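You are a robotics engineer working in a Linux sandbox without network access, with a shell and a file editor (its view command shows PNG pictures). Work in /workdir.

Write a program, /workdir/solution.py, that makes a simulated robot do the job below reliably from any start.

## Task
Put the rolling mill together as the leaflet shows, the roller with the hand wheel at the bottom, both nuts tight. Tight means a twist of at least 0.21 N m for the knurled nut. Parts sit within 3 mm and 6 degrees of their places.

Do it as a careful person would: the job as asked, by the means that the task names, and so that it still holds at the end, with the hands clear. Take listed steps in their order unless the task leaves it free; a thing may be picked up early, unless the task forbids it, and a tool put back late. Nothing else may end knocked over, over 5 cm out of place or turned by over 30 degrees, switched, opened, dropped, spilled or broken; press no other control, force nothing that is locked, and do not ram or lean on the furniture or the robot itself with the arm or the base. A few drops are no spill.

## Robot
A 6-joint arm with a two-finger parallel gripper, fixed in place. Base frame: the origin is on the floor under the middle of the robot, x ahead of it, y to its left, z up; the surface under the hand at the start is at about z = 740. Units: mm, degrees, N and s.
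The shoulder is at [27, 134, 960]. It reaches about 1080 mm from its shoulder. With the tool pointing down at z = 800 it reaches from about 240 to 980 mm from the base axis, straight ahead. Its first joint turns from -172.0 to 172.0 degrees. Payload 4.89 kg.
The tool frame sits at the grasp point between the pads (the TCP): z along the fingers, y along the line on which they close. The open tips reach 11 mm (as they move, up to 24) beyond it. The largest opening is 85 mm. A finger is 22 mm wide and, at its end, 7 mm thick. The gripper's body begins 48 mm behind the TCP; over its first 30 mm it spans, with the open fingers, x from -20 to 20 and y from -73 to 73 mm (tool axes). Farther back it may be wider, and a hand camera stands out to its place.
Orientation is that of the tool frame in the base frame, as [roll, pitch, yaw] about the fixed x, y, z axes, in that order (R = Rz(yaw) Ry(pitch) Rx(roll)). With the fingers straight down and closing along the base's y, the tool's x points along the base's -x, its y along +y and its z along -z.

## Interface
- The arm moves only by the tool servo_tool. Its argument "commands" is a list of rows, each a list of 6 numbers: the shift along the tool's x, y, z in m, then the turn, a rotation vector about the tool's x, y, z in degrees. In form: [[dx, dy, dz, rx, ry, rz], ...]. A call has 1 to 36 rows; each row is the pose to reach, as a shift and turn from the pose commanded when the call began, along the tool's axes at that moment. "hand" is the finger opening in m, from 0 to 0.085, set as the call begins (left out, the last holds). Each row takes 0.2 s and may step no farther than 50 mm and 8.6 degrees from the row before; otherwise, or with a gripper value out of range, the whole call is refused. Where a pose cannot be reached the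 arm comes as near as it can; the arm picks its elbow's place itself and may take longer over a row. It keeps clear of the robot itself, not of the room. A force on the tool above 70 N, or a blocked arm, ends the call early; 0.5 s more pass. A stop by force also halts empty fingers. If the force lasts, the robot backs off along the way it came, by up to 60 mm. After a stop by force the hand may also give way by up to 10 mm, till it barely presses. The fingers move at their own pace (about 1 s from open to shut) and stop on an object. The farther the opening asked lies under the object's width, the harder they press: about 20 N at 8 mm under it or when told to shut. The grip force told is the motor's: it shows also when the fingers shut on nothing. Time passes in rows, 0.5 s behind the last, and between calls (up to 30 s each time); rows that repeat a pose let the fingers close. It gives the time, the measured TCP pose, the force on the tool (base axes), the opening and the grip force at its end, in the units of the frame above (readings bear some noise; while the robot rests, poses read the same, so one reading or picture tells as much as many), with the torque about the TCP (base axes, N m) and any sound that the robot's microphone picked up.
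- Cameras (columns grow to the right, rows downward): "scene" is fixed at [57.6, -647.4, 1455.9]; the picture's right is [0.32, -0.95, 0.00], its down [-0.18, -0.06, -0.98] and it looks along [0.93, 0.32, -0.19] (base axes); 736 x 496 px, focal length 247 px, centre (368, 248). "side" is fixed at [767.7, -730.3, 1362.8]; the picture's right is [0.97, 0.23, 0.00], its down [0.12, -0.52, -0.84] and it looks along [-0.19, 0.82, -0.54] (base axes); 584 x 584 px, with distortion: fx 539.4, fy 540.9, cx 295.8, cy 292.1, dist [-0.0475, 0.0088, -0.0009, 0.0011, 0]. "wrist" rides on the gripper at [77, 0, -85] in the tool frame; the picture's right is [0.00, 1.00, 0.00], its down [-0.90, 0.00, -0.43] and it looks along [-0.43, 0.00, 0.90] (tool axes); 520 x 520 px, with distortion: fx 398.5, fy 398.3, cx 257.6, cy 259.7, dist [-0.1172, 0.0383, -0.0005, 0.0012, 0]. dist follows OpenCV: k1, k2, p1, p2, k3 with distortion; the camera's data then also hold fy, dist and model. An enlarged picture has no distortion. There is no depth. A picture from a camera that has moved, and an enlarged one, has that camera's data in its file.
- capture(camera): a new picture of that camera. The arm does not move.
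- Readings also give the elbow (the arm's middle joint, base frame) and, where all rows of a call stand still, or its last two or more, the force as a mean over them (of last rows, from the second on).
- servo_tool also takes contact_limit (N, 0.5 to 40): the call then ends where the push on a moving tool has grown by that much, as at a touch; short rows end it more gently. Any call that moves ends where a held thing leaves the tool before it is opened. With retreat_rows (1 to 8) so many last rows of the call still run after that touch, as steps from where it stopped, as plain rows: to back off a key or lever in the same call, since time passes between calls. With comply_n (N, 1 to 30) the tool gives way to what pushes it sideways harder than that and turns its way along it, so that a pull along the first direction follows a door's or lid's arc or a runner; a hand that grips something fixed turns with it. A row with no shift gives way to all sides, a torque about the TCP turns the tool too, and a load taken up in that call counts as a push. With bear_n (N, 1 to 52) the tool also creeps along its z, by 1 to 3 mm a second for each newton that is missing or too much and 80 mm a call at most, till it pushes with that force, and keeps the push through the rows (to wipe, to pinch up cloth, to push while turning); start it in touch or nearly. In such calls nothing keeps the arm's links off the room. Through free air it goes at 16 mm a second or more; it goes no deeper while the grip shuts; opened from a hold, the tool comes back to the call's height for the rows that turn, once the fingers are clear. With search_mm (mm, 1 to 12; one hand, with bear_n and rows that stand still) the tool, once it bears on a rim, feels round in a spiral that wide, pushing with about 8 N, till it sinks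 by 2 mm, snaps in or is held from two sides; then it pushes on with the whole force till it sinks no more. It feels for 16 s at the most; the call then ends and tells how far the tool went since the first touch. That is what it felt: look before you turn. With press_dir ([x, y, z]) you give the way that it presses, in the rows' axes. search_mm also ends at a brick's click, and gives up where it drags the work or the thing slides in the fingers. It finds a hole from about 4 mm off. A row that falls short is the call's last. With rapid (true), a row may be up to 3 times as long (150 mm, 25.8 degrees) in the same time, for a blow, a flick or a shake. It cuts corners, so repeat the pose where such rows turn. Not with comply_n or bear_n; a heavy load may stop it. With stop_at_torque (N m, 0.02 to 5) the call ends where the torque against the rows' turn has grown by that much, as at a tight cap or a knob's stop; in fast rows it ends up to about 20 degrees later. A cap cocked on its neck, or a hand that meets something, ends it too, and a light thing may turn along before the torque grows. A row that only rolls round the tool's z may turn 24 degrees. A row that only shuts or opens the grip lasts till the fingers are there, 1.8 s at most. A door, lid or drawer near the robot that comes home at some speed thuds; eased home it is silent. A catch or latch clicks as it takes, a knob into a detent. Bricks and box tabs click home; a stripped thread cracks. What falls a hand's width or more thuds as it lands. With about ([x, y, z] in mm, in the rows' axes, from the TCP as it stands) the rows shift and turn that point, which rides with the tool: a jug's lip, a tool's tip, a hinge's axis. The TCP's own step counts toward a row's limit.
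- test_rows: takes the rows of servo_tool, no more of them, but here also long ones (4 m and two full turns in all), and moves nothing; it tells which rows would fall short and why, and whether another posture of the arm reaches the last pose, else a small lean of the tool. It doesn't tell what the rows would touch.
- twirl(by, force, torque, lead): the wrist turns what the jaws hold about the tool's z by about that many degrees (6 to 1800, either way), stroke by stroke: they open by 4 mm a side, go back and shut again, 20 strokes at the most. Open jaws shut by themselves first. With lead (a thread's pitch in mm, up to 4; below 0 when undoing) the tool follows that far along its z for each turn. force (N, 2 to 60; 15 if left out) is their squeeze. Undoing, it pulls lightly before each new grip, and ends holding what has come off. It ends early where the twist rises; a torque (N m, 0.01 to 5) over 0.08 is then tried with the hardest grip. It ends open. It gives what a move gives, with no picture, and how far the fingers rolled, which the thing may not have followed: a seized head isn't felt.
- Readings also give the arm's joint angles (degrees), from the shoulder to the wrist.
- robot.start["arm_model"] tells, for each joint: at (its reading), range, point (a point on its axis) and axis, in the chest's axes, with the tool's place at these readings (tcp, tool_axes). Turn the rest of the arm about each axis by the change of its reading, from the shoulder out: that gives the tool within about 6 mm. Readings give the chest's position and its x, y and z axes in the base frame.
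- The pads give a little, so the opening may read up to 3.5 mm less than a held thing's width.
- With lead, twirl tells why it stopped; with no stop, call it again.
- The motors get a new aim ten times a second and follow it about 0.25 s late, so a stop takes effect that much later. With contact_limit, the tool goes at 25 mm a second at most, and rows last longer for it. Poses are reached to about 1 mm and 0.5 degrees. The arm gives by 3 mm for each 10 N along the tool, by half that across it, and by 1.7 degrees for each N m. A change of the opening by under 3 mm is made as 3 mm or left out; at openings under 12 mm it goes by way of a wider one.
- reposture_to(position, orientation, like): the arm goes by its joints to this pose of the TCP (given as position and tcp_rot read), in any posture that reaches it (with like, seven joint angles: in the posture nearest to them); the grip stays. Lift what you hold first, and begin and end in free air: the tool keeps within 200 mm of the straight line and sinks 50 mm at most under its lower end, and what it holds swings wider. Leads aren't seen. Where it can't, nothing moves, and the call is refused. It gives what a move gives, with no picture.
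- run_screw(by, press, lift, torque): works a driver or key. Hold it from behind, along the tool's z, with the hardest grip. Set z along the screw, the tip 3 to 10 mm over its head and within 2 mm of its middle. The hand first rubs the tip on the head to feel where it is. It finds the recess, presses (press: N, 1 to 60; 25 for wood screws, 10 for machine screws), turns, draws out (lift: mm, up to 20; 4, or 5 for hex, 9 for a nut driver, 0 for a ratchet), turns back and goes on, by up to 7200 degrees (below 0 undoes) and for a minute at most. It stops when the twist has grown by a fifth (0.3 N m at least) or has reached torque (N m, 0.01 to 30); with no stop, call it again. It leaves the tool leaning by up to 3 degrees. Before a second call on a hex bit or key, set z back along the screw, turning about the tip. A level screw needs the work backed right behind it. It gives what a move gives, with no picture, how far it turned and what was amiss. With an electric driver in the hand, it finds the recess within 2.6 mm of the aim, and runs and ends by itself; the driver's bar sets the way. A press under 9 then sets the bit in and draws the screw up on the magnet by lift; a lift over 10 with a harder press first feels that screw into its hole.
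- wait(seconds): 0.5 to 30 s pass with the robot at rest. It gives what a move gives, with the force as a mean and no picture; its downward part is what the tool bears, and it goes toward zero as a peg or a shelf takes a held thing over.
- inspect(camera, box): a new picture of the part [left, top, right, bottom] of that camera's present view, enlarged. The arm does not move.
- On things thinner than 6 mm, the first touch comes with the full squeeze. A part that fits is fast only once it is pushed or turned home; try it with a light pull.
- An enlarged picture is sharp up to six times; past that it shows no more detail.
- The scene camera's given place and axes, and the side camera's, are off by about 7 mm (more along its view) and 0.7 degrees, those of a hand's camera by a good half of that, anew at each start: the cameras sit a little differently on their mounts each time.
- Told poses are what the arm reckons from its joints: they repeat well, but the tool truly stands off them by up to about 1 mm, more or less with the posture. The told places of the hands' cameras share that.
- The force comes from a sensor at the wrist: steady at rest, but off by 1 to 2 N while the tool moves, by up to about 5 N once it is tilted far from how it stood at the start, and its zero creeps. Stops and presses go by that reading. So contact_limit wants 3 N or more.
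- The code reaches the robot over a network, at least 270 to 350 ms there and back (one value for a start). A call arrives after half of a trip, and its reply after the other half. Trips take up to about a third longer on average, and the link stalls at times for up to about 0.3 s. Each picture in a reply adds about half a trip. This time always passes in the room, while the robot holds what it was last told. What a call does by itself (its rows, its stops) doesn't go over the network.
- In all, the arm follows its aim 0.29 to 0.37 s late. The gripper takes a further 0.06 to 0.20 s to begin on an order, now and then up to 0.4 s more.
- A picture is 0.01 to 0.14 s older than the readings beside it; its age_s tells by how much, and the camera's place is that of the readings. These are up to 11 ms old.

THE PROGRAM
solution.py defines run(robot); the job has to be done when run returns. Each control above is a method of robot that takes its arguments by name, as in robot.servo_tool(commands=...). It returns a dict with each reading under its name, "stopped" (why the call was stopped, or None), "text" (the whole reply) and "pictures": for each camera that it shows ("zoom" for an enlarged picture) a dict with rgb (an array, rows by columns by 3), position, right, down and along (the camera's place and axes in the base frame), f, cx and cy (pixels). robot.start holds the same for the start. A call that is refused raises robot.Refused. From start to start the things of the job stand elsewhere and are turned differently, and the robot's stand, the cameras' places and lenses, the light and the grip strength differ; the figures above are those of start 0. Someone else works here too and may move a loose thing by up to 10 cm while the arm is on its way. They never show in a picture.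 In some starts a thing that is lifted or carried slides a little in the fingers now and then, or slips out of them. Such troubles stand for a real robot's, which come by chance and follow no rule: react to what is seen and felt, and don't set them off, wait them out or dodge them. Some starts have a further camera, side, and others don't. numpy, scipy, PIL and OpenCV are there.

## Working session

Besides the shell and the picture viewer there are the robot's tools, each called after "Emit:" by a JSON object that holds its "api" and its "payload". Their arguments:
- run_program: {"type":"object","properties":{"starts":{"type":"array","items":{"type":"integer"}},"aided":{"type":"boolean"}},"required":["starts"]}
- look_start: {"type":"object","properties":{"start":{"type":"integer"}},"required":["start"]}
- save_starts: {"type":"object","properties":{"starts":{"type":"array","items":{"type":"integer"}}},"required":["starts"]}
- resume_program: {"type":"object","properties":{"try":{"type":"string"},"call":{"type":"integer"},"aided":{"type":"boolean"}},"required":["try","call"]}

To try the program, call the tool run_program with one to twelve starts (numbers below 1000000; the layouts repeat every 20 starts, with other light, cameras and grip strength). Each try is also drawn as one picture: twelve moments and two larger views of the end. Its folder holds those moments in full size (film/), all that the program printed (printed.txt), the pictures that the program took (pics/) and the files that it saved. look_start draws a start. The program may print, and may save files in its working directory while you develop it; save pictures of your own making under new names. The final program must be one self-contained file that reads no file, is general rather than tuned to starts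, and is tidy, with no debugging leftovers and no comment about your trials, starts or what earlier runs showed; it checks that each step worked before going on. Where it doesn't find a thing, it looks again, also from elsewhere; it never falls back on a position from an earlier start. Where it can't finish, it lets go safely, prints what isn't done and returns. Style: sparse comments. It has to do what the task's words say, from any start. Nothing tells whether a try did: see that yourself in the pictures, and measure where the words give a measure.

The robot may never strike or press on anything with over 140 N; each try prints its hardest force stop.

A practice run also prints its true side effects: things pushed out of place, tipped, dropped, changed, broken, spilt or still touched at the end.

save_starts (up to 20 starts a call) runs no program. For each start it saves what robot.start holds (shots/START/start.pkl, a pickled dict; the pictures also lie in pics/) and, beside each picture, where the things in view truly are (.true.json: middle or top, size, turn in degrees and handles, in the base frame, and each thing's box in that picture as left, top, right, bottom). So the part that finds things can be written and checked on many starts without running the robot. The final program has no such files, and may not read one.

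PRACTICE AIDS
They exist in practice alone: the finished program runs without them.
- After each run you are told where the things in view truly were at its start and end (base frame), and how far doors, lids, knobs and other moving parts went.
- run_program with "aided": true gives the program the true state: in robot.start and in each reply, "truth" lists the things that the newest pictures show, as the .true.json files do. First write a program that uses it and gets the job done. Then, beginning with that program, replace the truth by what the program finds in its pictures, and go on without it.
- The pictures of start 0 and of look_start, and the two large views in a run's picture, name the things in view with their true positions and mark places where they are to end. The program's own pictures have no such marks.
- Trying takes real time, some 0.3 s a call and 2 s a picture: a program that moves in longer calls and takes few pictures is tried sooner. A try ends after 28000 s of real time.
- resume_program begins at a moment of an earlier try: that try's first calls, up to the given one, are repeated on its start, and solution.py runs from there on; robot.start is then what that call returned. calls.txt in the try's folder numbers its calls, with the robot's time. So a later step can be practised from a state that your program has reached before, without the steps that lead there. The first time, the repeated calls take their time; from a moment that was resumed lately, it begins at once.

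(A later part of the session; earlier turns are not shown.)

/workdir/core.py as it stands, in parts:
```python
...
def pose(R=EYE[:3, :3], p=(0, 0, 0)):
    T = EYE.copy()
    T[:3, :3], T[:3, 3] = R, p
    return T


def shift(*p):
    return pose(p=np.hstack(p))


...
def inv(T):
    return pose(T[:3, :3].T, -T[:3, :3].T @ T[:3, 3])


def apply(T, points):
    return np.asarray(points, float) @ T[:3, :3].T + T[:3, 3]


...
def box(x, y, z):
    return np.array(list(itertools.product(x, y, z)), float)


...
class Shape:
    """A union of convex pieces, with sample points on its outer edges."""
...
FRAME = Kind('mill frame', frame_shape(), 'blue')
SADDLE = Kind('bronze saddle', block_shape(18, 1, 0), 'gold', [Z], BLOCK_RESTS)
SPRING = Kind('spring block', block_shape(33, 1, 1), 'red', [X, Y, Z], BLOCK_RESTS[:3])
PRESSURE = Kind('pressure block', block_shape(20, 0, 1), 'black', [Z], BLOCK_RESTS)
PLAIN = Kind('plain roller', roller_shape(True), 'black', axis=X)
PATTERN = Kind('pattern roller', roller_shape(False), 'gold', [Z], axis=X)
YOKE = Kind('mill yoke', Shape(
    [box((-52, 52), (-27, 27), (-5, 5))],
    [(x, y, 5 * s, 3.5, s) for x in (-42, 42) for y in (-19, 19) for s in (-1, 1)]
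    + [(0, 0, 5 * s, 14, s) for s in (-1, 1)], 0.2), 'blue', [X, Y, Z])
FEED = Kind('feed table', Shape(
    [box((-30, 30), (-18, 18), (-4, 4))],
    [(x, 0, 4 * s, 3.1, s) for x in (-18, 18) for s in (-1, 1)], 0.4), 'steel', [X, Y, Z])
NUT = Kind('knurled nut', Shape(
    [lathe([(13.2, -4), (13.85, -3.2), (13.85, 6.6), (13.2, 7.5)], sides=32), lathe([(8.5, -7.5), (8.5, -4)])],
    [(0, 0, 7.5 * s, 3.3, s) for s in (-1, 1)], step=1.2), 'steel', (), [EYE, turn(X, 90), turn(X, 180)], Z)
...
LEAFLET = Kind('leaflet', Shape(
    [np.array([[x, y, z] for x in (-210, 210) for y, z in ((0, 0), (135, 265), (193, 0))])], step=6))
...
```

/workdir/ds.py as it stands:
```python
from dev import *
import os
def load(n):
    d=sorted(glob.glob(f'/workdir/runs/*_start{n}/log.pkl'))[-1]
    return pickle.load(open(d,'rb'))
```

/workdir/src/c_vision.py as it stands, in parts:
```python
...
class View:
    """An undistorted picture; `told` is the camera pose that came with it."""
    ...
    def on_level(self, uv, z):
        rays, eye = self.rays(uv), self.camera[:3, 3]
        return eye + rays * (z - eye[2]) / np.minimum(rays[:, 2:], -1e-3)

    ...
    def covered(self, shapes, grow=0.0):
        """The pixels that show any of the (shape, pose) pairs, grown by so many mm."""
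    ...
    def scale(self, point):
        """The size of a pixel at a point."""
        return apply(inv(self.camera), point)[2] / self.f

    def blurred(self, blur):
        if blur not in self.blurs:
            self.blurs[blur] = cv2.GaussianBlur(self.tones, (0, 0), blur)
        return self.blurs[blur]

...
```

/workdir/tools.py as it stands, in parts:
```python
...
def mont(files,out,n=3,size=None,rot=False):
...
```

View /workdir/tmp/m.png

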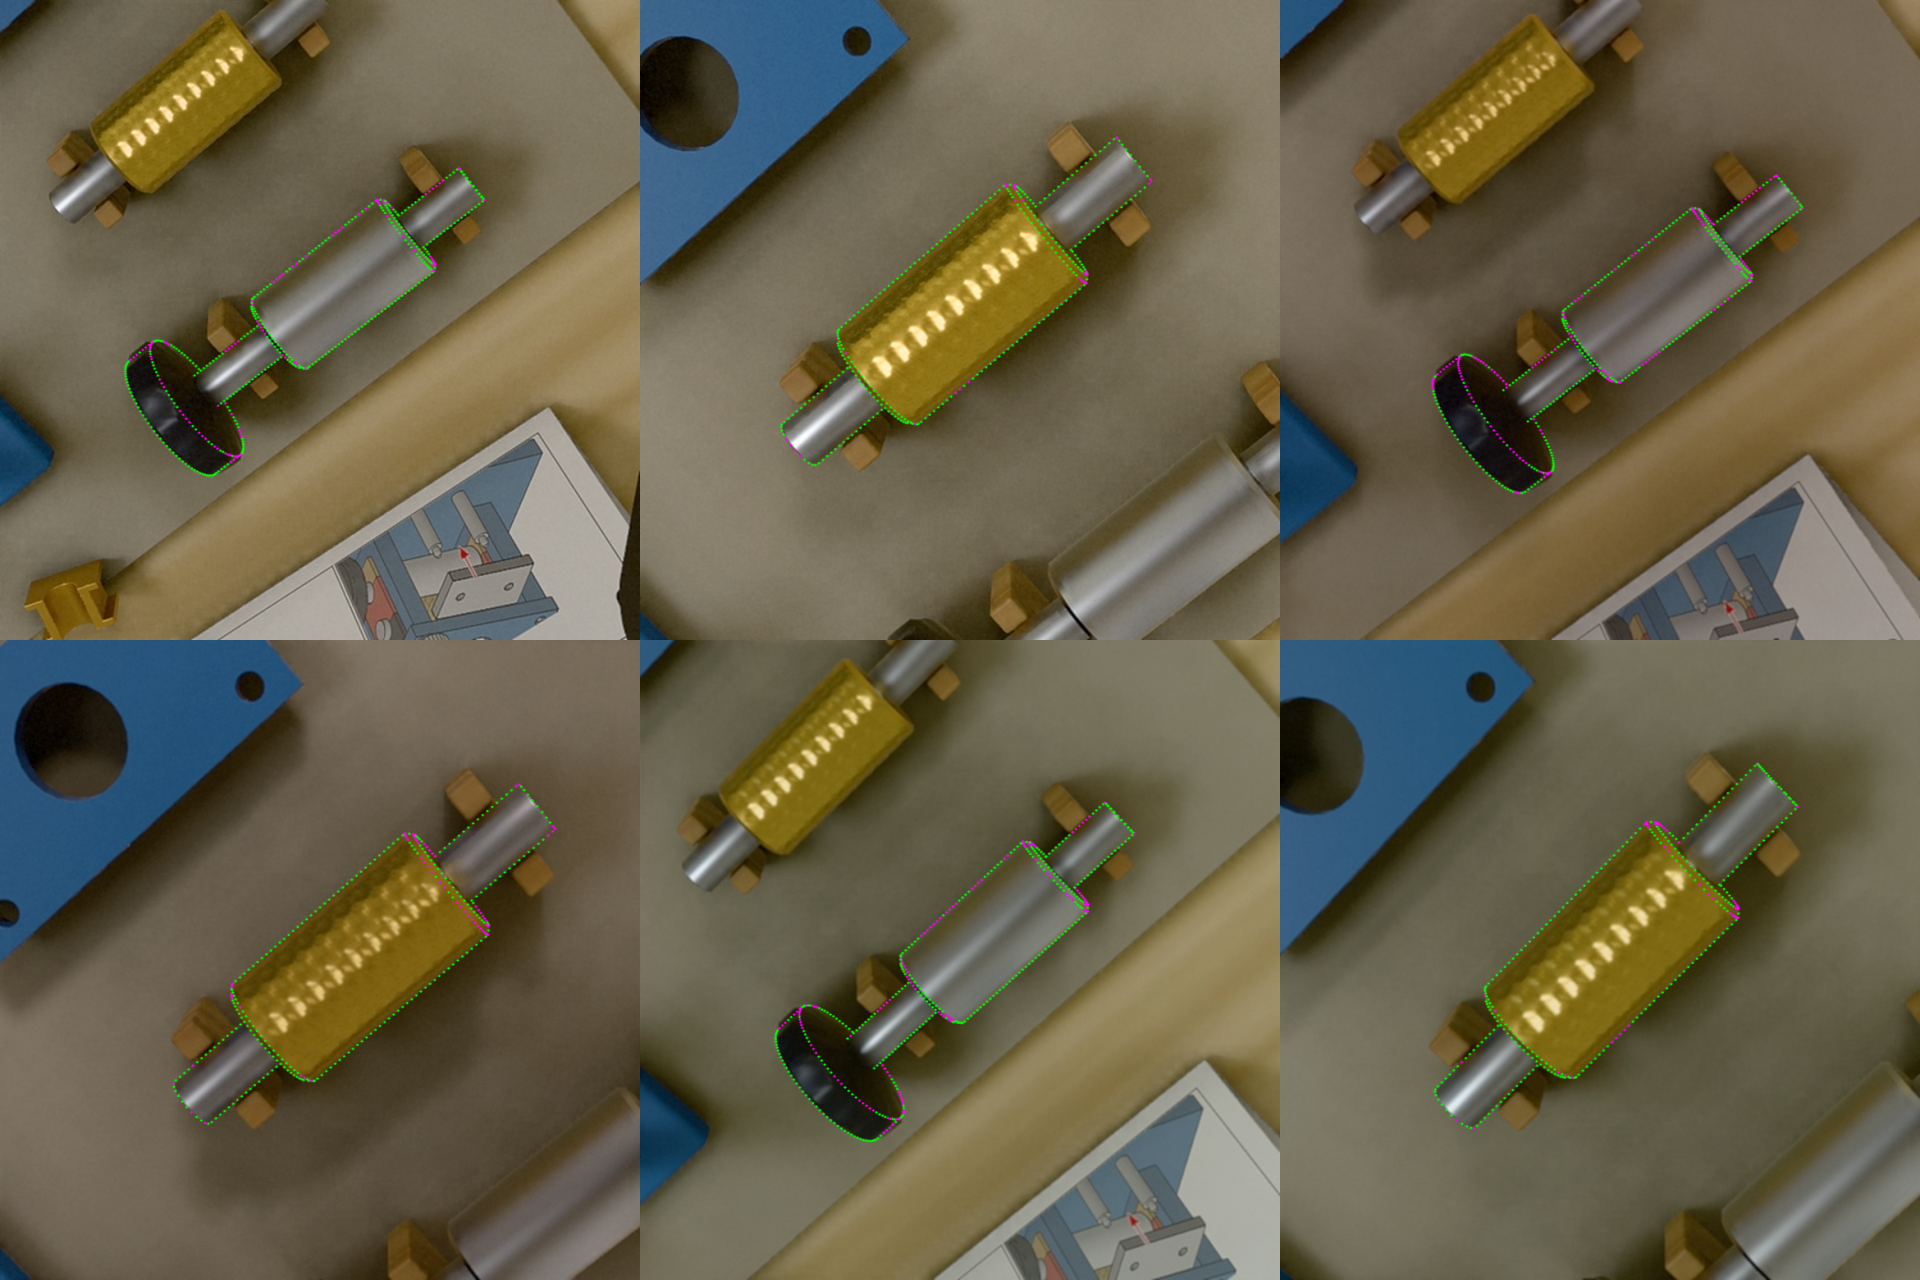

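```bash
cd /workdir; export OMP_NUM_THREADS=1 OPENBLAS_NUM_THREADS=1; cat > t11.py <<'E'
from ds import *
import sys
M=pickle.load(open('tmp/mounts.pkl','rb')); FL={**pickle.load(open('tmp/fl100.pkl','rb')),**pickle.load(open('tmp/fl107.pkl','rb'))}
KINDS={k.name:k for k in (SADDLE,SPRING,PRESSURE,PLAIN,PATTERN,YOKE,FEED,NUT)}
CRADLE=Shape([box((37*s,47*s),(-21,21),(-31,2)) for s in (-1,1)])
def spots(view,level,known):
    mm=view.scale(view.on_level(view.size/2,level)[0])
    ground=cv2.medianBlur(view.rgb,2*int(32/mm)+1).astype(np.float32)+14
    d=np.log(view.blurred(0.7)/ground)
    odd=np.minimum(np.abs(d.mean(2))+2*np.abs(d[...,0]-d[...,1])+np.abs(d[...,1]-d[...,2]),0.7)
    a=np.log(view.blurred(0.7)); 
    gx,gy=(cv2.Sobel(a,cv2.CV_32F,*k) for k in((1,0),(0,1)))
    busy=np.minimum(np.sqrt((gx*gx+gy*gy).sum(2))/3,0.7)
    odd=odd*0.6+busy*0.8
    odd[view.covered([view.hand,*known],3)]=0
    odd=cv2.GaussianBlur(odd,(0,0),8/mm)
    peaks=np.argwhere((odd==cv2.dilate(odd,np.ones((2*int(12/mm)+1,)*2)))&(odd>0.1))
    peaks=sorted(peaks,key=lambda p:-odd[tuple(p)])
    return [(odd[tuple(p)],view.on_level(p[::-1],level)[0]) for p in peaks],odd
ims=[]
for n in range(100,113):
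    L=load(n); F,Lf=FL[n]; known=[(FRAME.shape,F),(LEAFLET.shape,Lf)]
    for k in L['known']:
        if k['name'] in('plain roller','pattern roller','mill yoke','feed table'):
            T=shift(k['centre'])@pose(F[:3,:3])@shift(-11.5*(k['name']=='plain roller'),0,0); known.append((KINDS[k['name']].shape,T))
            if 'roller' in k['name']: known.append((CRADLE,T))
    small=[k for k in L['known'] if k['name'] in KINDS and KINDS[k['name']].shape.radius<30]
    best={id(k):0 for k in small}
    for v in L['views']:
        if v['tag']!='survey': continue
        V=View(v['pic'],M[n],v['opening']); sp,odd=spots(V,F[2,3]+8,known); txt=''
        for s,p in sp:
            q=apply(inv(F),p)
            if not(-400<q[0]<470 and -240<q[1]<300): continue
            k=min(small,key=lambda k:np.linalg.norm(p-k['centre'])); e=np.linalg.norm((p-k['centre'])[:2])
            if e<20: txt+=f" {k['name'][:3].upper()}{s:.2f}/{e:.0f}"; best[id(k)]=max(best[id(k)],s)
            else: txt+=f" ({s:.2f})"
        print(n,txt)
        if n in(109,112): ims.append(np.hstack([cv2.cvtColor(np.clip(odd*400,0,255).astype(np.uint8),cv2.COLOR_GRAY2BGR)])//2+V.rgb[:,:,::-1]//2)
    print('   min',min(best.values()))
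mont(ims,'tmp/m.png',3,520)
E
python3 t11.py
```

```text
100  BRO0.76/7 (0.76) BRO0.73/8 (0.49) KNU0.48/19 (0.41) (0.39) (0.37) (0.37) (0.36) (0.36) (0.34) (0.34) (0.33) (0.33) (0.33) (0.32) (0.31) (0.31) (0.30) (0.30) (0.30) (0.26) (0.26) (0.25) (0.20) (0.19) (0.19) (0.19) (0.18) (0.15) (0.15) (0.14) (0.14) (0.14) (0.14) (0.14) (0.13) (0.13) (0.13) (0.13) (0.13) (0.13) (0.12) (0.12) (0.12) (0.12) (0.12) (0.12) (0.11) (0.11) (0.10)
100  BRO0.85/5 BRO0.82/6 SPR0.79/9 PRE0.71/16 SPR0.71/4 PRE0.69/12 KNU0.68/10 KNU0.68/11 (0.44) (0.42) (0.33) (0.29) (0.28) (0.28) (0.25) (0.25) (0.25) (0.17) (0.17) (0.17) (0.16) (0.16) (0.16) (0.15) (0.15) (0.15) (0.15) (0.13) (0.13) (0.13) (0.12) (0.12) (0.11) (0.11) (0.11) (0.11)
100  SPR0.81/8 BRO0.77/4 SPR0.74/6 PRE0.71/16 PRE0.62/8 KNU0.59/13 PRE0.59/13 KNU0.53/12 (0.36) (0.34) (0.34) (0.30) (0.29) (0.28) (0.27) (0.25) (0.23) (0.23) (0.20) (0.19) (0.17) (0.17) (0.17) (0.16) (0.15) (0.15) (0.15) (0.15) (0.15) (0.15) (0.15) (0.15) (0.15) (0.14) (0.13) (0.13) (0.12) (0.12) (0.12) (0.12) (0.12) (0.11) (0.11) (0.10) (0.10) (0.10) (0.10) (0.10)
   min 0.6793582
101  PRE0.74/11 SPR0.74/14 BRO0.74/13 SPR0.72/14 (0.67) (0.50) (0.44) (0.40) (0.39) (0.39) (0.39) (0.39) (0.38) (0.37) (0.37) (0.37) (0.37) (0.37) (0.36) (0.35) (0.33) (0.33) (0.33) (0.31) (0.30) (0.29) (0.28) (0.27) (0.25) (0.23) (0.21) (0.19) (0.17) (0.17) (0.16) (0.16) (0.16) (0.16) (0.16) (0.15) (0.15) (0.15) (0.15) (0.15) (0.14) (0.14) (0.14) (0.14) (0.14) (0.14) (0.14) (0.13) (0.12) (0.12) (0.12) (0.12) (0.12) (0.11)
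101  SPR0.83/4 PRE0.76/11 SPR0.75/19 BRO0.73/12 KNU0.71/9 PRE0.70/10 KNU0.70/9 (0.53) (0.50) (0.43) (0.34) (0.33) BRO0.33/16 (0.32) (0.32) (0.31) (0.29) (0.28) (0.26) (0.25) (0.25) (0.24) (0.20) (0.20) (0.19) (0.19) (0.19) (0.18) (0.18) (0.18) (0.18) (0.17) (0.16) (0.16) (0.16) (0.15) (0.15) (0.14) (0.14) (0.14) (0.14) (0.14) (0.13) (0.13) (0.12) (0.12) (0.12) (0.12) (0.12) (0.10)
101  BRO0.85/5 SPR0.71/18 PRE0.70/10 KNU0.67/10 PRE0.64/12 KNU0.55/10 (0.38) (0.38) (0.37) (0.37) (0.28) (0.27) (0.27) (0.26) (0.26) (0.26) (0.23) (0.22) (0.20) (0.19) (0.19) (0.18) (0.18) (0.18) (0.18) (0.18) (0.17) (0.17) (0.17) (0.17) (0.17) (0.17) (0.17) (0.17) (0.16) (0.15) (0.15) (0.15) (0.15) (0.15) (0.14) (0.14) (0.14) (0.13) (0.13) (0.13) (0.13) (0.12) (0.12) (0.12) (0.12) (0.12) (0.12) (0.12) (0.11) (0.11) (0.11)
   min 0.69991606
102  PRE0.75/13 BRO0.74/10 (0.50) (0.45) (0.41) (0.41) (0.41) (0.41) (0.40) (0.39) (0.39) (0.39) (0.39) (0.39) (0.36) (0.35) (0.35) (0.34) (0.34) (0.33) (0.31) (0.31) (0.31) (0.30) (0.29) (0.28) (0.22) (0.20) (0.19) (0.18) (0.17) (0.17) (0.17) (0.17) (0.16) (0.16) (0.15) (0.15) (0.14) (0.14) (0.14) (0.14) (0.14) (0.13) (0.13) (0.13) (0.13) (0.12) (0.12) (0.11) (0.11) (0.11)
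102  SPR0.81/6 KNU0.80/5 BRO0.76/7 PRE0.74/12 BRO0.74/1 SPR0.73/12 KNU0.72/12 PRE0.69/16 (0.53) (0.50) (0.41) (0.41) (0.36) (0.36) (0.36) (0.36) (0.32) (0.32) (0.31) (0.30) (0.28) (0.27) (0.25) (0.25) (0.24) (0.24) (0.23) (0.19) (0.17) (0.16) (0.15) (0.15) (0.15) (0.15) (0.14) (0.14) (0.13) (0.13) (0.12) (0.12) (0.11) (0.11) (0.10) (0.10)
102  SPR0.83/12 BRO0.83/3 PRE0.77/9 SPR0.75/15 KNU0.73/10 PRE0.73/9 (0.39) (0.39) (0.37) (0.30) (0.29) (0.29) (0.28) (0.27) (0.26) (0.25) (0.24) (0.23) (0.18) (0.18) (0.16) (0.16) (0.16) (0.15) (0.15) (0.15) (0.15) (0.14) (0.14) (0.14) (0.13) (0.13) (0.13) (0.13) (0.13) (0.13) (0.12) (0.12) (0.12) (0.11) (0.11) (0.11) (0.11) (0.11) (0.11) (0.11) (0.11) (0.11) (0.11) (0.10)
   min 0.7265416
103  PRE0.77/9 KNU0.68/8 SPR0.67/13 SPR0.66/15 (0.48) (0.40) (0.39) (0.39) (0.39) (0.38) (0.36) (0.36) (0.34) (0.33) (0.32) (0.31) (0.29) (0.28) (0.28) (0.27) (0.26) (0.26) (0.24) (0.22) (0.21) (0.20) (0.19) (0.19) (0.18) (0.15) (0.15) (0.15) (0.14) (0.14) (0.14) (0.14) (0.13) (0.13) (0.13) (0.13) (0.13) (0.13) (0.13) (0.13) (0.13) (0.13) (0.13) (0.12) (0.12) (0.12) (0.12) (0.11) (0.11) (0.11) (0.11) (0.11) (0.10)
103  BRO0.84/4 BRO0.79/5 SPR0.79/6 PRE0.71/11 SPR0.71/6 PRE0.71/10 KNU0.68/8 KNU0.67/8 (0.50) (0.48) (0.44) (0.38) (0.37) (0.36) (0.35) (0.34) (0.33) (0.32) (0.31) (0.30) (0.28) (0.27) (0.26) (0.22) (0.22) (0.20) (0.19) (0.19) (0.19) (0.19) (0.19) (0.18) (0.18) (0.16) (0.16) (0.16) (0.16) (0.16) (0.15) (0.14) (0.14) (0.14) (0.14) (0.14) (0.13) (0.12) (0.11)
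103  BRO0.86/4 BRO0.80/5 SPR0.74/8 SPR0.72/11 SPR0.72/16 SPR0.67/15 KNU0.66/9 PRE0.65/10 (0.40) (0.35) (0.34) (0.33) (0.33) (0.33) (0.32) (0.32) (0.28) (0.26) (0.24) (0.23) (0.22) (0.22) (0.22) (0.22) (0.20) (0.20) (0.20) (0.19) (0.19) (0.18) (0.18) (0.18) (0.17) (0.17) (0.16) (0.15) (0.15) (0.15) (0.14) (0.14) (0.14) (0.13) (0.13) (0.12) (0.12) (0.11) (0.11) (0.11)
   min 0.67752635
104  BRO0.83/6 BRO0.72/8 PRE0.72/9 KNU0.50/14 (0.47) (0.47) (0.46) (0.35) (0.35) (0.35) (0.34) (0.33) (0.33) (0.33) (0.33) (0.33) (0.32) (0.32) (0.32) (0.32) (0.31) (0.29) (0.28) (0.27) (0.27) (0.26) (0.26) (0.21) (0.18) (0.16) (0.14) (0.13) (0.13) (0.13) (0.13) (0.13) (0.13) (0.13) (0.13) (0.13) (0.13) (0.12) (0.12) (0.12) (0.12) (0.12) (0.12) (0.12) (0.11) (0.11) (0.11) (0.11) (0.11) (0.10) (0.10) (0.10)
104  BRO0.85/8 SPR0.81/8 BRO0.78/4 SPR0.77/18 KNU0.68/12 PRE0.66/11 KNU0.65/11 (0.50) (0.47) (0.45) (0.41) (0.39) (0.38) PRE0.33/15 (0.33) (0.31) (0.31) (0.30) (0.28) (0.24) (0.21) (0.21) (0.21) (0.17) (0.16) (0.15) (0.15) (0.14) (0.14) (0.13) (0.12) (0.12) (0.12) (0.12) (0.12) (0.11) (0.11) (0.10) (0.10)
104  SPR0.80/10 PRE0.69/12 PRE0.67/9 KNU0.64/11 KNU0.55/11 (0.53) (0.42) (0.40) (0.38) (0.25) (0.22) (0.20) (0.19) (0.17) (0.15) (0.15) (0.15) (0.15) (0.14) (0.14) (0.14) (0.14) (0.14) (0.14) (0.13) (0.13) (0.13) (0.13) (0.13) (0.12) (0.12) (0.12) (0.12) (0.12) (0.12) (0.11) (0.11) (0.11) (0.11) (0.11) (0.11) (0.11) (0.11) (0.11) (0.10)
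   min 0.6515883
105  (0.86) SPR0.73/15 (0.73) PRE0.70/9 (0.67) (0.50) (0.47) (0.46) (0.40) (0.40) (0.37) (0.37) (0.37) (0.36) (0.36) (0.36) (0.35) (0.33) (0.33) (0.33) (0.33) (0.31) (0.30) (0.30) (0.28) (0.28) (0.26) (0.23) (0.22) (0.18) (0.17) (0.17) (0.16) (0.16) (0.15) (0.15) (0.15) (0.15) (0.14) (0.14) (0.13) (0.13) (0.13) (0.13) (0.12) (0.12) (0.11) (0.11) (0.10)
105  BRO0.85/4 SPR0.81/11 SPR0.76/11 PRE0.75/11 PRE0.73/10 KNU0.70/11 KNU0.67/10 (0.45) (0.40) (0.37) (0.35) (0.33) (0.31) (0.30) (0.30) (0.29) (0.27) (0.25) (0.23) (0.22) (0.21) (0.18) (0.17) (0.16) (0.16) (0.16) (0.15) (0.15) (0.15) (0.14) (0.14) (0.14) (0.13) (0.13) (0.13) (0.12) (0.12) (0.12)
105  BRO0.79/4 BRO0.78/6 SPR0.75/19 SPR0.69/15 PRE0.67/10 KNU0.67/12 PRE0.64/14 PRE0.60/15 KNU0.58/2 KNU0.58/12 (0.29) (0.28) (0.27) (0.23) (0.22) (0.22) (0.20) (0.18) (0.17) (0.17) (0.17) (0.17) (0.17) (0.17) (0.16) (0.16) (0.16) (0.16) (0.16) (0.16) (0.16) (0.14) (0.14) (0.14) (0.14) (0.14) (0.13) (0.13) (0.12) (0.12) (0.12) (0.12) (0.12) (0.12) (0.11) (0.11) (0.11) (0.11) (0.10) (0.10)
   min 0.6703254
106  BRO0.86/3 SPR0.71/9 (0.45) (0.42) (0.40) (0.40) (0.37) (0.36) (0.33) (0.33) (0.33) (0.33) (0.33) (0.32) (0.32) (0.32) (0.31) (0.30) (0.30) BRO0.28/13 (0.28) (0.26) (0.26) (0.22) (0.21) (0.20) (0.19) (0.18) (0.16) (0.15) (0.15) (0.15) (0.14) (0.14) (0.14) (0.13) (0.13) (0.13) (0.13) (0.13) (0.13) (0.13) (0.13) (0.12) (0.11)
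106  BRO0.83/5 PRE0.79/13 SPR0.75/5 SPR0.75/10 PRE0.70/10 KNU0.70/9 BRO0.68/11 KNU0.66/10 (0.41) (0.40) (0.35) (0.34) (0.29) (0.29) (0.28) (0.27) (0.26) (0.25) (0.23) (0.22) (0.20) (0.18) (0.18) (0.17) (0.16) (0.16) (0.16) (0.15) (0.15) (0.15) (0.15) (0.15) (0.15) (0.14) (0.14) (0.13) (0.13) (0.13) (0.12) (0.11)
106  SPR0.82/9 SPR0.73/14 KNU0.69/13 BRO0.67/8 PRE0.67/12 PRE0.66/11 KNU0.46/15 (0.41) (0.26) (0.24) (0.24) (0.24) (0.23) (0.22) (0.22) (0.21) (0.21) (0.21) (0.21) (0.20) (0.19) (0.18) (0.18) (0.17) (0.17) (0.16) (0.16) (0.16) (0.16) (0.16) (0.16) (0.16) (0.15) (0.15) (0.14) (0.14) (0.14) (0.14) (0.13) (0.13) (0.13) (0.12) (0.12) (0.12) (0.12) (0.12) (0.12) (0.11) (0.11) (0.10) (0.10)
   min 0.6639469
107  BRO0.84/4 SPR0.70/14 SPR0.68/9 KNU0.68/9 (0.47) (0.34) (0.33) (0.33) (0.33) (0.32) (0.32) (0.32) (0.32) (0.30) (0.30) (0.30) (0.29) (0.28) (0.28) (0.27) (0.26) (0.26) (0.25) (0.25) (0.25) (0.24) (0.23) (0.21) (0.20) (0.18) (0.18) (0.16) (0.15) (0.15) (0.15) (0.14) (0.14) (0.14) (0.14) (0.14) (0.14) (0.14) (0.14) PRE0.13/16 (0.11) (0.11) (0.11) (0.11) (0.11) (0.10) (0.10)
107  BRO0.82/6 SPR0.81/10 PRE0.74/10 SPR0.68/8 KNU0.67/8 KNU0.67/8 PRE0.66/15 BRO0.64/11 (0.45) (0.45) (0.43) (0.36) (0.35) (0.35) (0.32) (0.29) (0.29) (0.28) (0.27) (0.26) (0.21) (0.20) (0.20) (0.19) (0.19) (0.19) (0.18) (0.18) (0.18) (0.18) (0.16) (0.15) (0.15) (0.15) (0.15) (0.14) (0.14) (0.13) (0.13) (0.11) (0.10)
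107  PRE0.72/13 PRE0.66/12 SPR0.66/2 KNU0.65/11 BRO0.60/13 KNU0.56/14 KNU0.55/19 KNU0.53/1 (0.35) (0.34) (0.33) (0.33) (0.32) (0.32) (0.32) (0.31) (0.29) (0.28) (0.24) (0.24) (0.21) (0.20) (0.18) (0.18) (0.18) (0.18) (0.18) (0.18) (0.17) (0.17) (0.17) (0.16) (0.16) (0.16) (0.16) (0.16) (0.16) (0.14) (0.13) (0.13) (0.13) (0.12) (0.11)
   min 0.6432824
108  BRO0.87/1 (0.73) PRE0.70/8 KNU0.69/9 KNU0.67/6 (0.48) (0.40) (0.39) (0.38) (0.38) (0.37) (0.36) (0.36) (0.35) (0.35) (0.34) (0.34) (0.34) (0.34) (0.33) (0.33) (0.28) (0.28) (0.27) (0.27) (0.27) (0.24) (0.24) (0.22) (0.18) (0.17) (0.17) (0.15) (0.15) (0.14) (0.14) (0.14) (0.14) (0.14) (0.14) (0.13) (0.13) (0.13) (0.13) (0.13) (0.12) (0.12) (0.12) (0.12) (0.12) (0.12) (0.12) (0.12) (0.11) (0.10)
108  BRO0.83/6 SPR0.76/8 SPR0.74/10 BRO0.73/10 KNU0.68/9 PRE0.67/11 KNU0.66/9 (0.51) (0.48) (0.46) (0.37) (0.36) (0.29) (0.28) (0.28) (0.27) (0.26) (0.26) (0.25) (0.25) (0.21) (0.21) (0.21) (0.20) (0.17) (0.16) (0.16) (0.16) (0.16) (0.15) (0.15) (0.15) (0.15) (0.15) (0.15) (0.14) (0.13) (0.13) (0.13) (0.12) (0.12) (0.11) (0.10)
108  SPR0.78/9 BRO0.75/5 SPR0.71/8 PRE0.68/11 PRE0.66/13 KNU0.54/12 KNU0.53/11 (0.28) (0.26) (0.24) (0.23) (0.22) (0.21) (0.20) (0.20) (0.20) (0.19) (0.18) (0.17) (0.17) (0.16) (0.16) (0.15) (0.15) (0.15) (0.15) (0.15) (0.15) (0.15) (0.15) (0.15) (0.15) (0.14) (0.14) (0.14) (0.14) (0.13) (0.13) (0.13) (0.13) (0.13) (0.12) (0.12) (0.12) (0.12) (0.11) (0.11) (0.11) (0.11) (0.11) (0.11) (0.10) (0.10) (0.10)
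   min 0.659729
109  BRO0.85/3 SPR0.77/4 (0.51) (0.47) (0.46) (0.44) (0.39) (0.38) (0.38) (0.38) (0.37) (0.36) (0.36) (0.35) (0.35) (0.35) (0.33) (0.33) (0.31) (0.30) (0.29) (0.29) (0.29) (0.26) (0.23) (0.22) (0.19) (0.18) (0.16) (0.14) (0.13) (0.13) (0.13) (0.13) (0.13) (0.13) (0.12) (0.12) (0.12) (0.12) (0.12) (0.11) (0.11) (0.11) (0.10)
109  BRO0.86/4 BRO0.83/3 (0.77) SPR0.77/9 PRE0.74/11 KNU0.68/11 PRE0.67/14 KNU0.66/9 (0.50) (0.47) (0.41) (0.38) (0.33) (0.33) (0.32) (0.29) (0.28) (0.27) (0.25) (0.25) (0.25) (0.23) (0.21) (0.18) (0.16) (0.15) (0.15) (0.15) (0.15) (0.14) (0.14) (0.14) (0.14) (0.14) (0.14) (0.13) (0.13) (0.12) (0.12) (0.12) (0.11) (0.10)
109  SPR0.82/5 BRO0.80/5 PRE0.74/7 PRE0.72/14 KNU0.45/14 KNU0.43/11 (0.35) (0.33) (0.33) (0.32) (0.31) (0.24) (0.21) (0.19) (0.18) (0.18) (0.18) (0.18) (0.18) (0.18) (0.18) (0.17) (0.17) (0.17) (0.16) (0.16) (0.16) (0.16) (0.16) (0.16) (0.15) (0.15) (0.15) (0.15) (0.14) (0.14) (0.13) (0.13) (0.13) (0.12) (0.12) (0.12) (0.11) (0.11) (0.11) (0.11) (0.11) (0.11) (0.10)
   min 0.6586874
110  BRO0.85/5 SPR0.74/12 BRO0.74/16 SPR0.74/12 SPR0.71/12 PRE0.68/15 KNU0.57/10 (0.52) (0.40) (0.39) (0.35) (0.34) (0.33) (0.32) (0.32) (0.31) (0.31) (0.30) (0.29) (0.29) (0.28) (0.27) (0.26) (0.26) (0.26) (0.23) (0.22) (0.20) (0.20) (0.19) (0.19) (0.14) (0.14) (0.13) (0.13) (0.13) (0.13) (0.13) (0.13) (0.13) (0.13) (0.13) (0.13) (0.13) (0.13) (0.12) (0.12) (0.12) (0.12) (0.12) (0.12) (0.11) (0.11) (0.11) (0.11) (0.10)
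110  BRO0.84/6 SPR0.84/5 SPR0.74/7 PRE0.74/10 BRO0.73/11 PRE0.69/11 KNU0.65/8 KNU0.62/9 (0.55) (0.51) (0.45) (0.40) (0.38) (0.36) (0.35) (0.33) (0.31) (0.29) (0.24) (0.22) (0.22) (0.19) (0.18) (0.18) (0.17) (0.17) (0.17) (0.17) (0.16) (0.16) (0.16) (0.16) (0.15) (0.15) (0.15) (0.15) (0.15) (0.14) (0.14) (0.13) (0.13) (0.13) (0.12) (0.11) (0.11)
110  PRE0.71/11 BRO0.70/16 PRE0.53/15 KNU0.42/15 SPR0.40/16 (0.35) (0.35) (0.35) (0.26) (0.23) (0.23) (0.23) (0.21) (0.19) (0.19) (0.18) (0.18) (0.18) (0.17) (0.17) (0.16) (0.16) (0.16) (0.16) (0.16) (0.15) (0.15) (0.15) (0.15) (0.15) (0.14) (0.14) (0.14) (0.14) (0.13) (0.12) (0.12) (0.11) (0.11) (0.10) (0.10) (0.10) (0.10)
   min 0.6166252
111  BRO0.84/3 PRE0.73/18 (0.72) KNU0.62/11 (0.50) (0.44) (0.40) (0.39) (0.36) (0.36) (0.36) (0.35) (0.35) (0.35) (0.35) (0.33) (0.32) (0.32) (0.31) (0.31) (0.30) (0.30) (0.27) (0.23) (0.21) (0.21) (0.16) (0.15) (0.14) (0.14) (0.14) (0.14) (0.14) (0.14) (0.13) (0.13) (0.13) (0.13) (0.12) (0.12) (0.12) (0.12) (0.11) (0.10)
111  BRO0.84/6 SPR0.79/12 PRE0.71/10 SPR0.71/18 PRE0.70/14 KNU0.68/9 BRO0.61/12 (0.47) (0.45) (0.41) (0.35) (0.33) (0.29) (0.27) (0.27) (0.26) (0.25) (0.22) (0.22) (0.21) (0.20) (0.19) (0.18) (0.18) (0.17) (0.17) (0.16) (0.16) (0.15) (0.15) (0.15) (0.15) (0.15) (0.15) (0.15) (0.15) (0.15) (0.15) (0.14) (0.13) (0.12) (0.12) (0.12)
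111  (0.68) SPR0.67/15 BRO0.67/6 KNU0.66/13 KNU0.45/15 (0.35) (0.33) (0.21) (0.19) (0.18) PRE0.18/20 (0.18) (0.17) (0.17) (0.17) (0.17) (0.16) (0.15) (0.15) (0.15) (0.15) (0.15) (0.15) (0.15) (0.15) (0.15) (0.14) (0.14) (0.14) (0.14) (0.13) (0.13) (0.12) (0.12) (0.12) (0.11) (0.11) (0.11) (0.10) (0.10)
   min 0.6551106
112  BRO0.83/3 (0.76) PRE0.74/12 (0.63) (0.43) (0.42) (0.42) (0.41) (0.40) (0.37) (0.36) (0.36) (0.36) (0.34) (0.32) (0.32) (0.32) (0.31) (0.30) (0.30) (0.29) (0.28) (0.25) (0.25) (0.22) (0.20) (0.20) (0.18) (0.18) (0.18) (0.18) (0.17) (0.16) (0.16) (0.16) (0.16) (0.16) (0.16) (0.16) (0.16) (0.15) (0.15) (0.15) (0.15) (0.14) (0.14) (0.14) (0.14) (0.14) (0.13) (0.13) (0.13) (0.13) (0.13) (0.13) (0.12) (0.12) (0.11) (0.11) (0.10) (0.10)
112  BRO0.88/4 BRO0.76/11 SPR0.75/4 SPR0.75/8 KNU0.74/6 PRE0.72/16 KNU0.71/11 PRE0.66/12 (0.46) (0.40) (0.39) (0.33) (0.32) (0.32) (0.30) (0.28) (0.27) (0.26) (0.23) (0.22) (0.20) (0.19) (0.18) (0.17) (0.17) (0.17) (0.15) (0.15) (0.13) (0.13) (0.13) (0.13) (0.13) (0.12) (0.11)
112  SPR0.76/5 BRO0.76/8 KNU0.71/12 SPR0.70/12 PRE0.69/16 PRE0.67/16 PRE0.62/10 KNU0.61/6 (0.44) (0.31) (0.27) (0.24) (0.24) (0.22) (0.22) (0.20) (0.19) (0.19) (0.18) (0.17) (0.17) (0.17) (0.17) (0.16) (0.15) (0.15) (0.14) (0.13) (0.13) (0.13) (0.13) (0.12) (0.12) (0.12) (0.11) (0.11)
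   min 0.71340466
```

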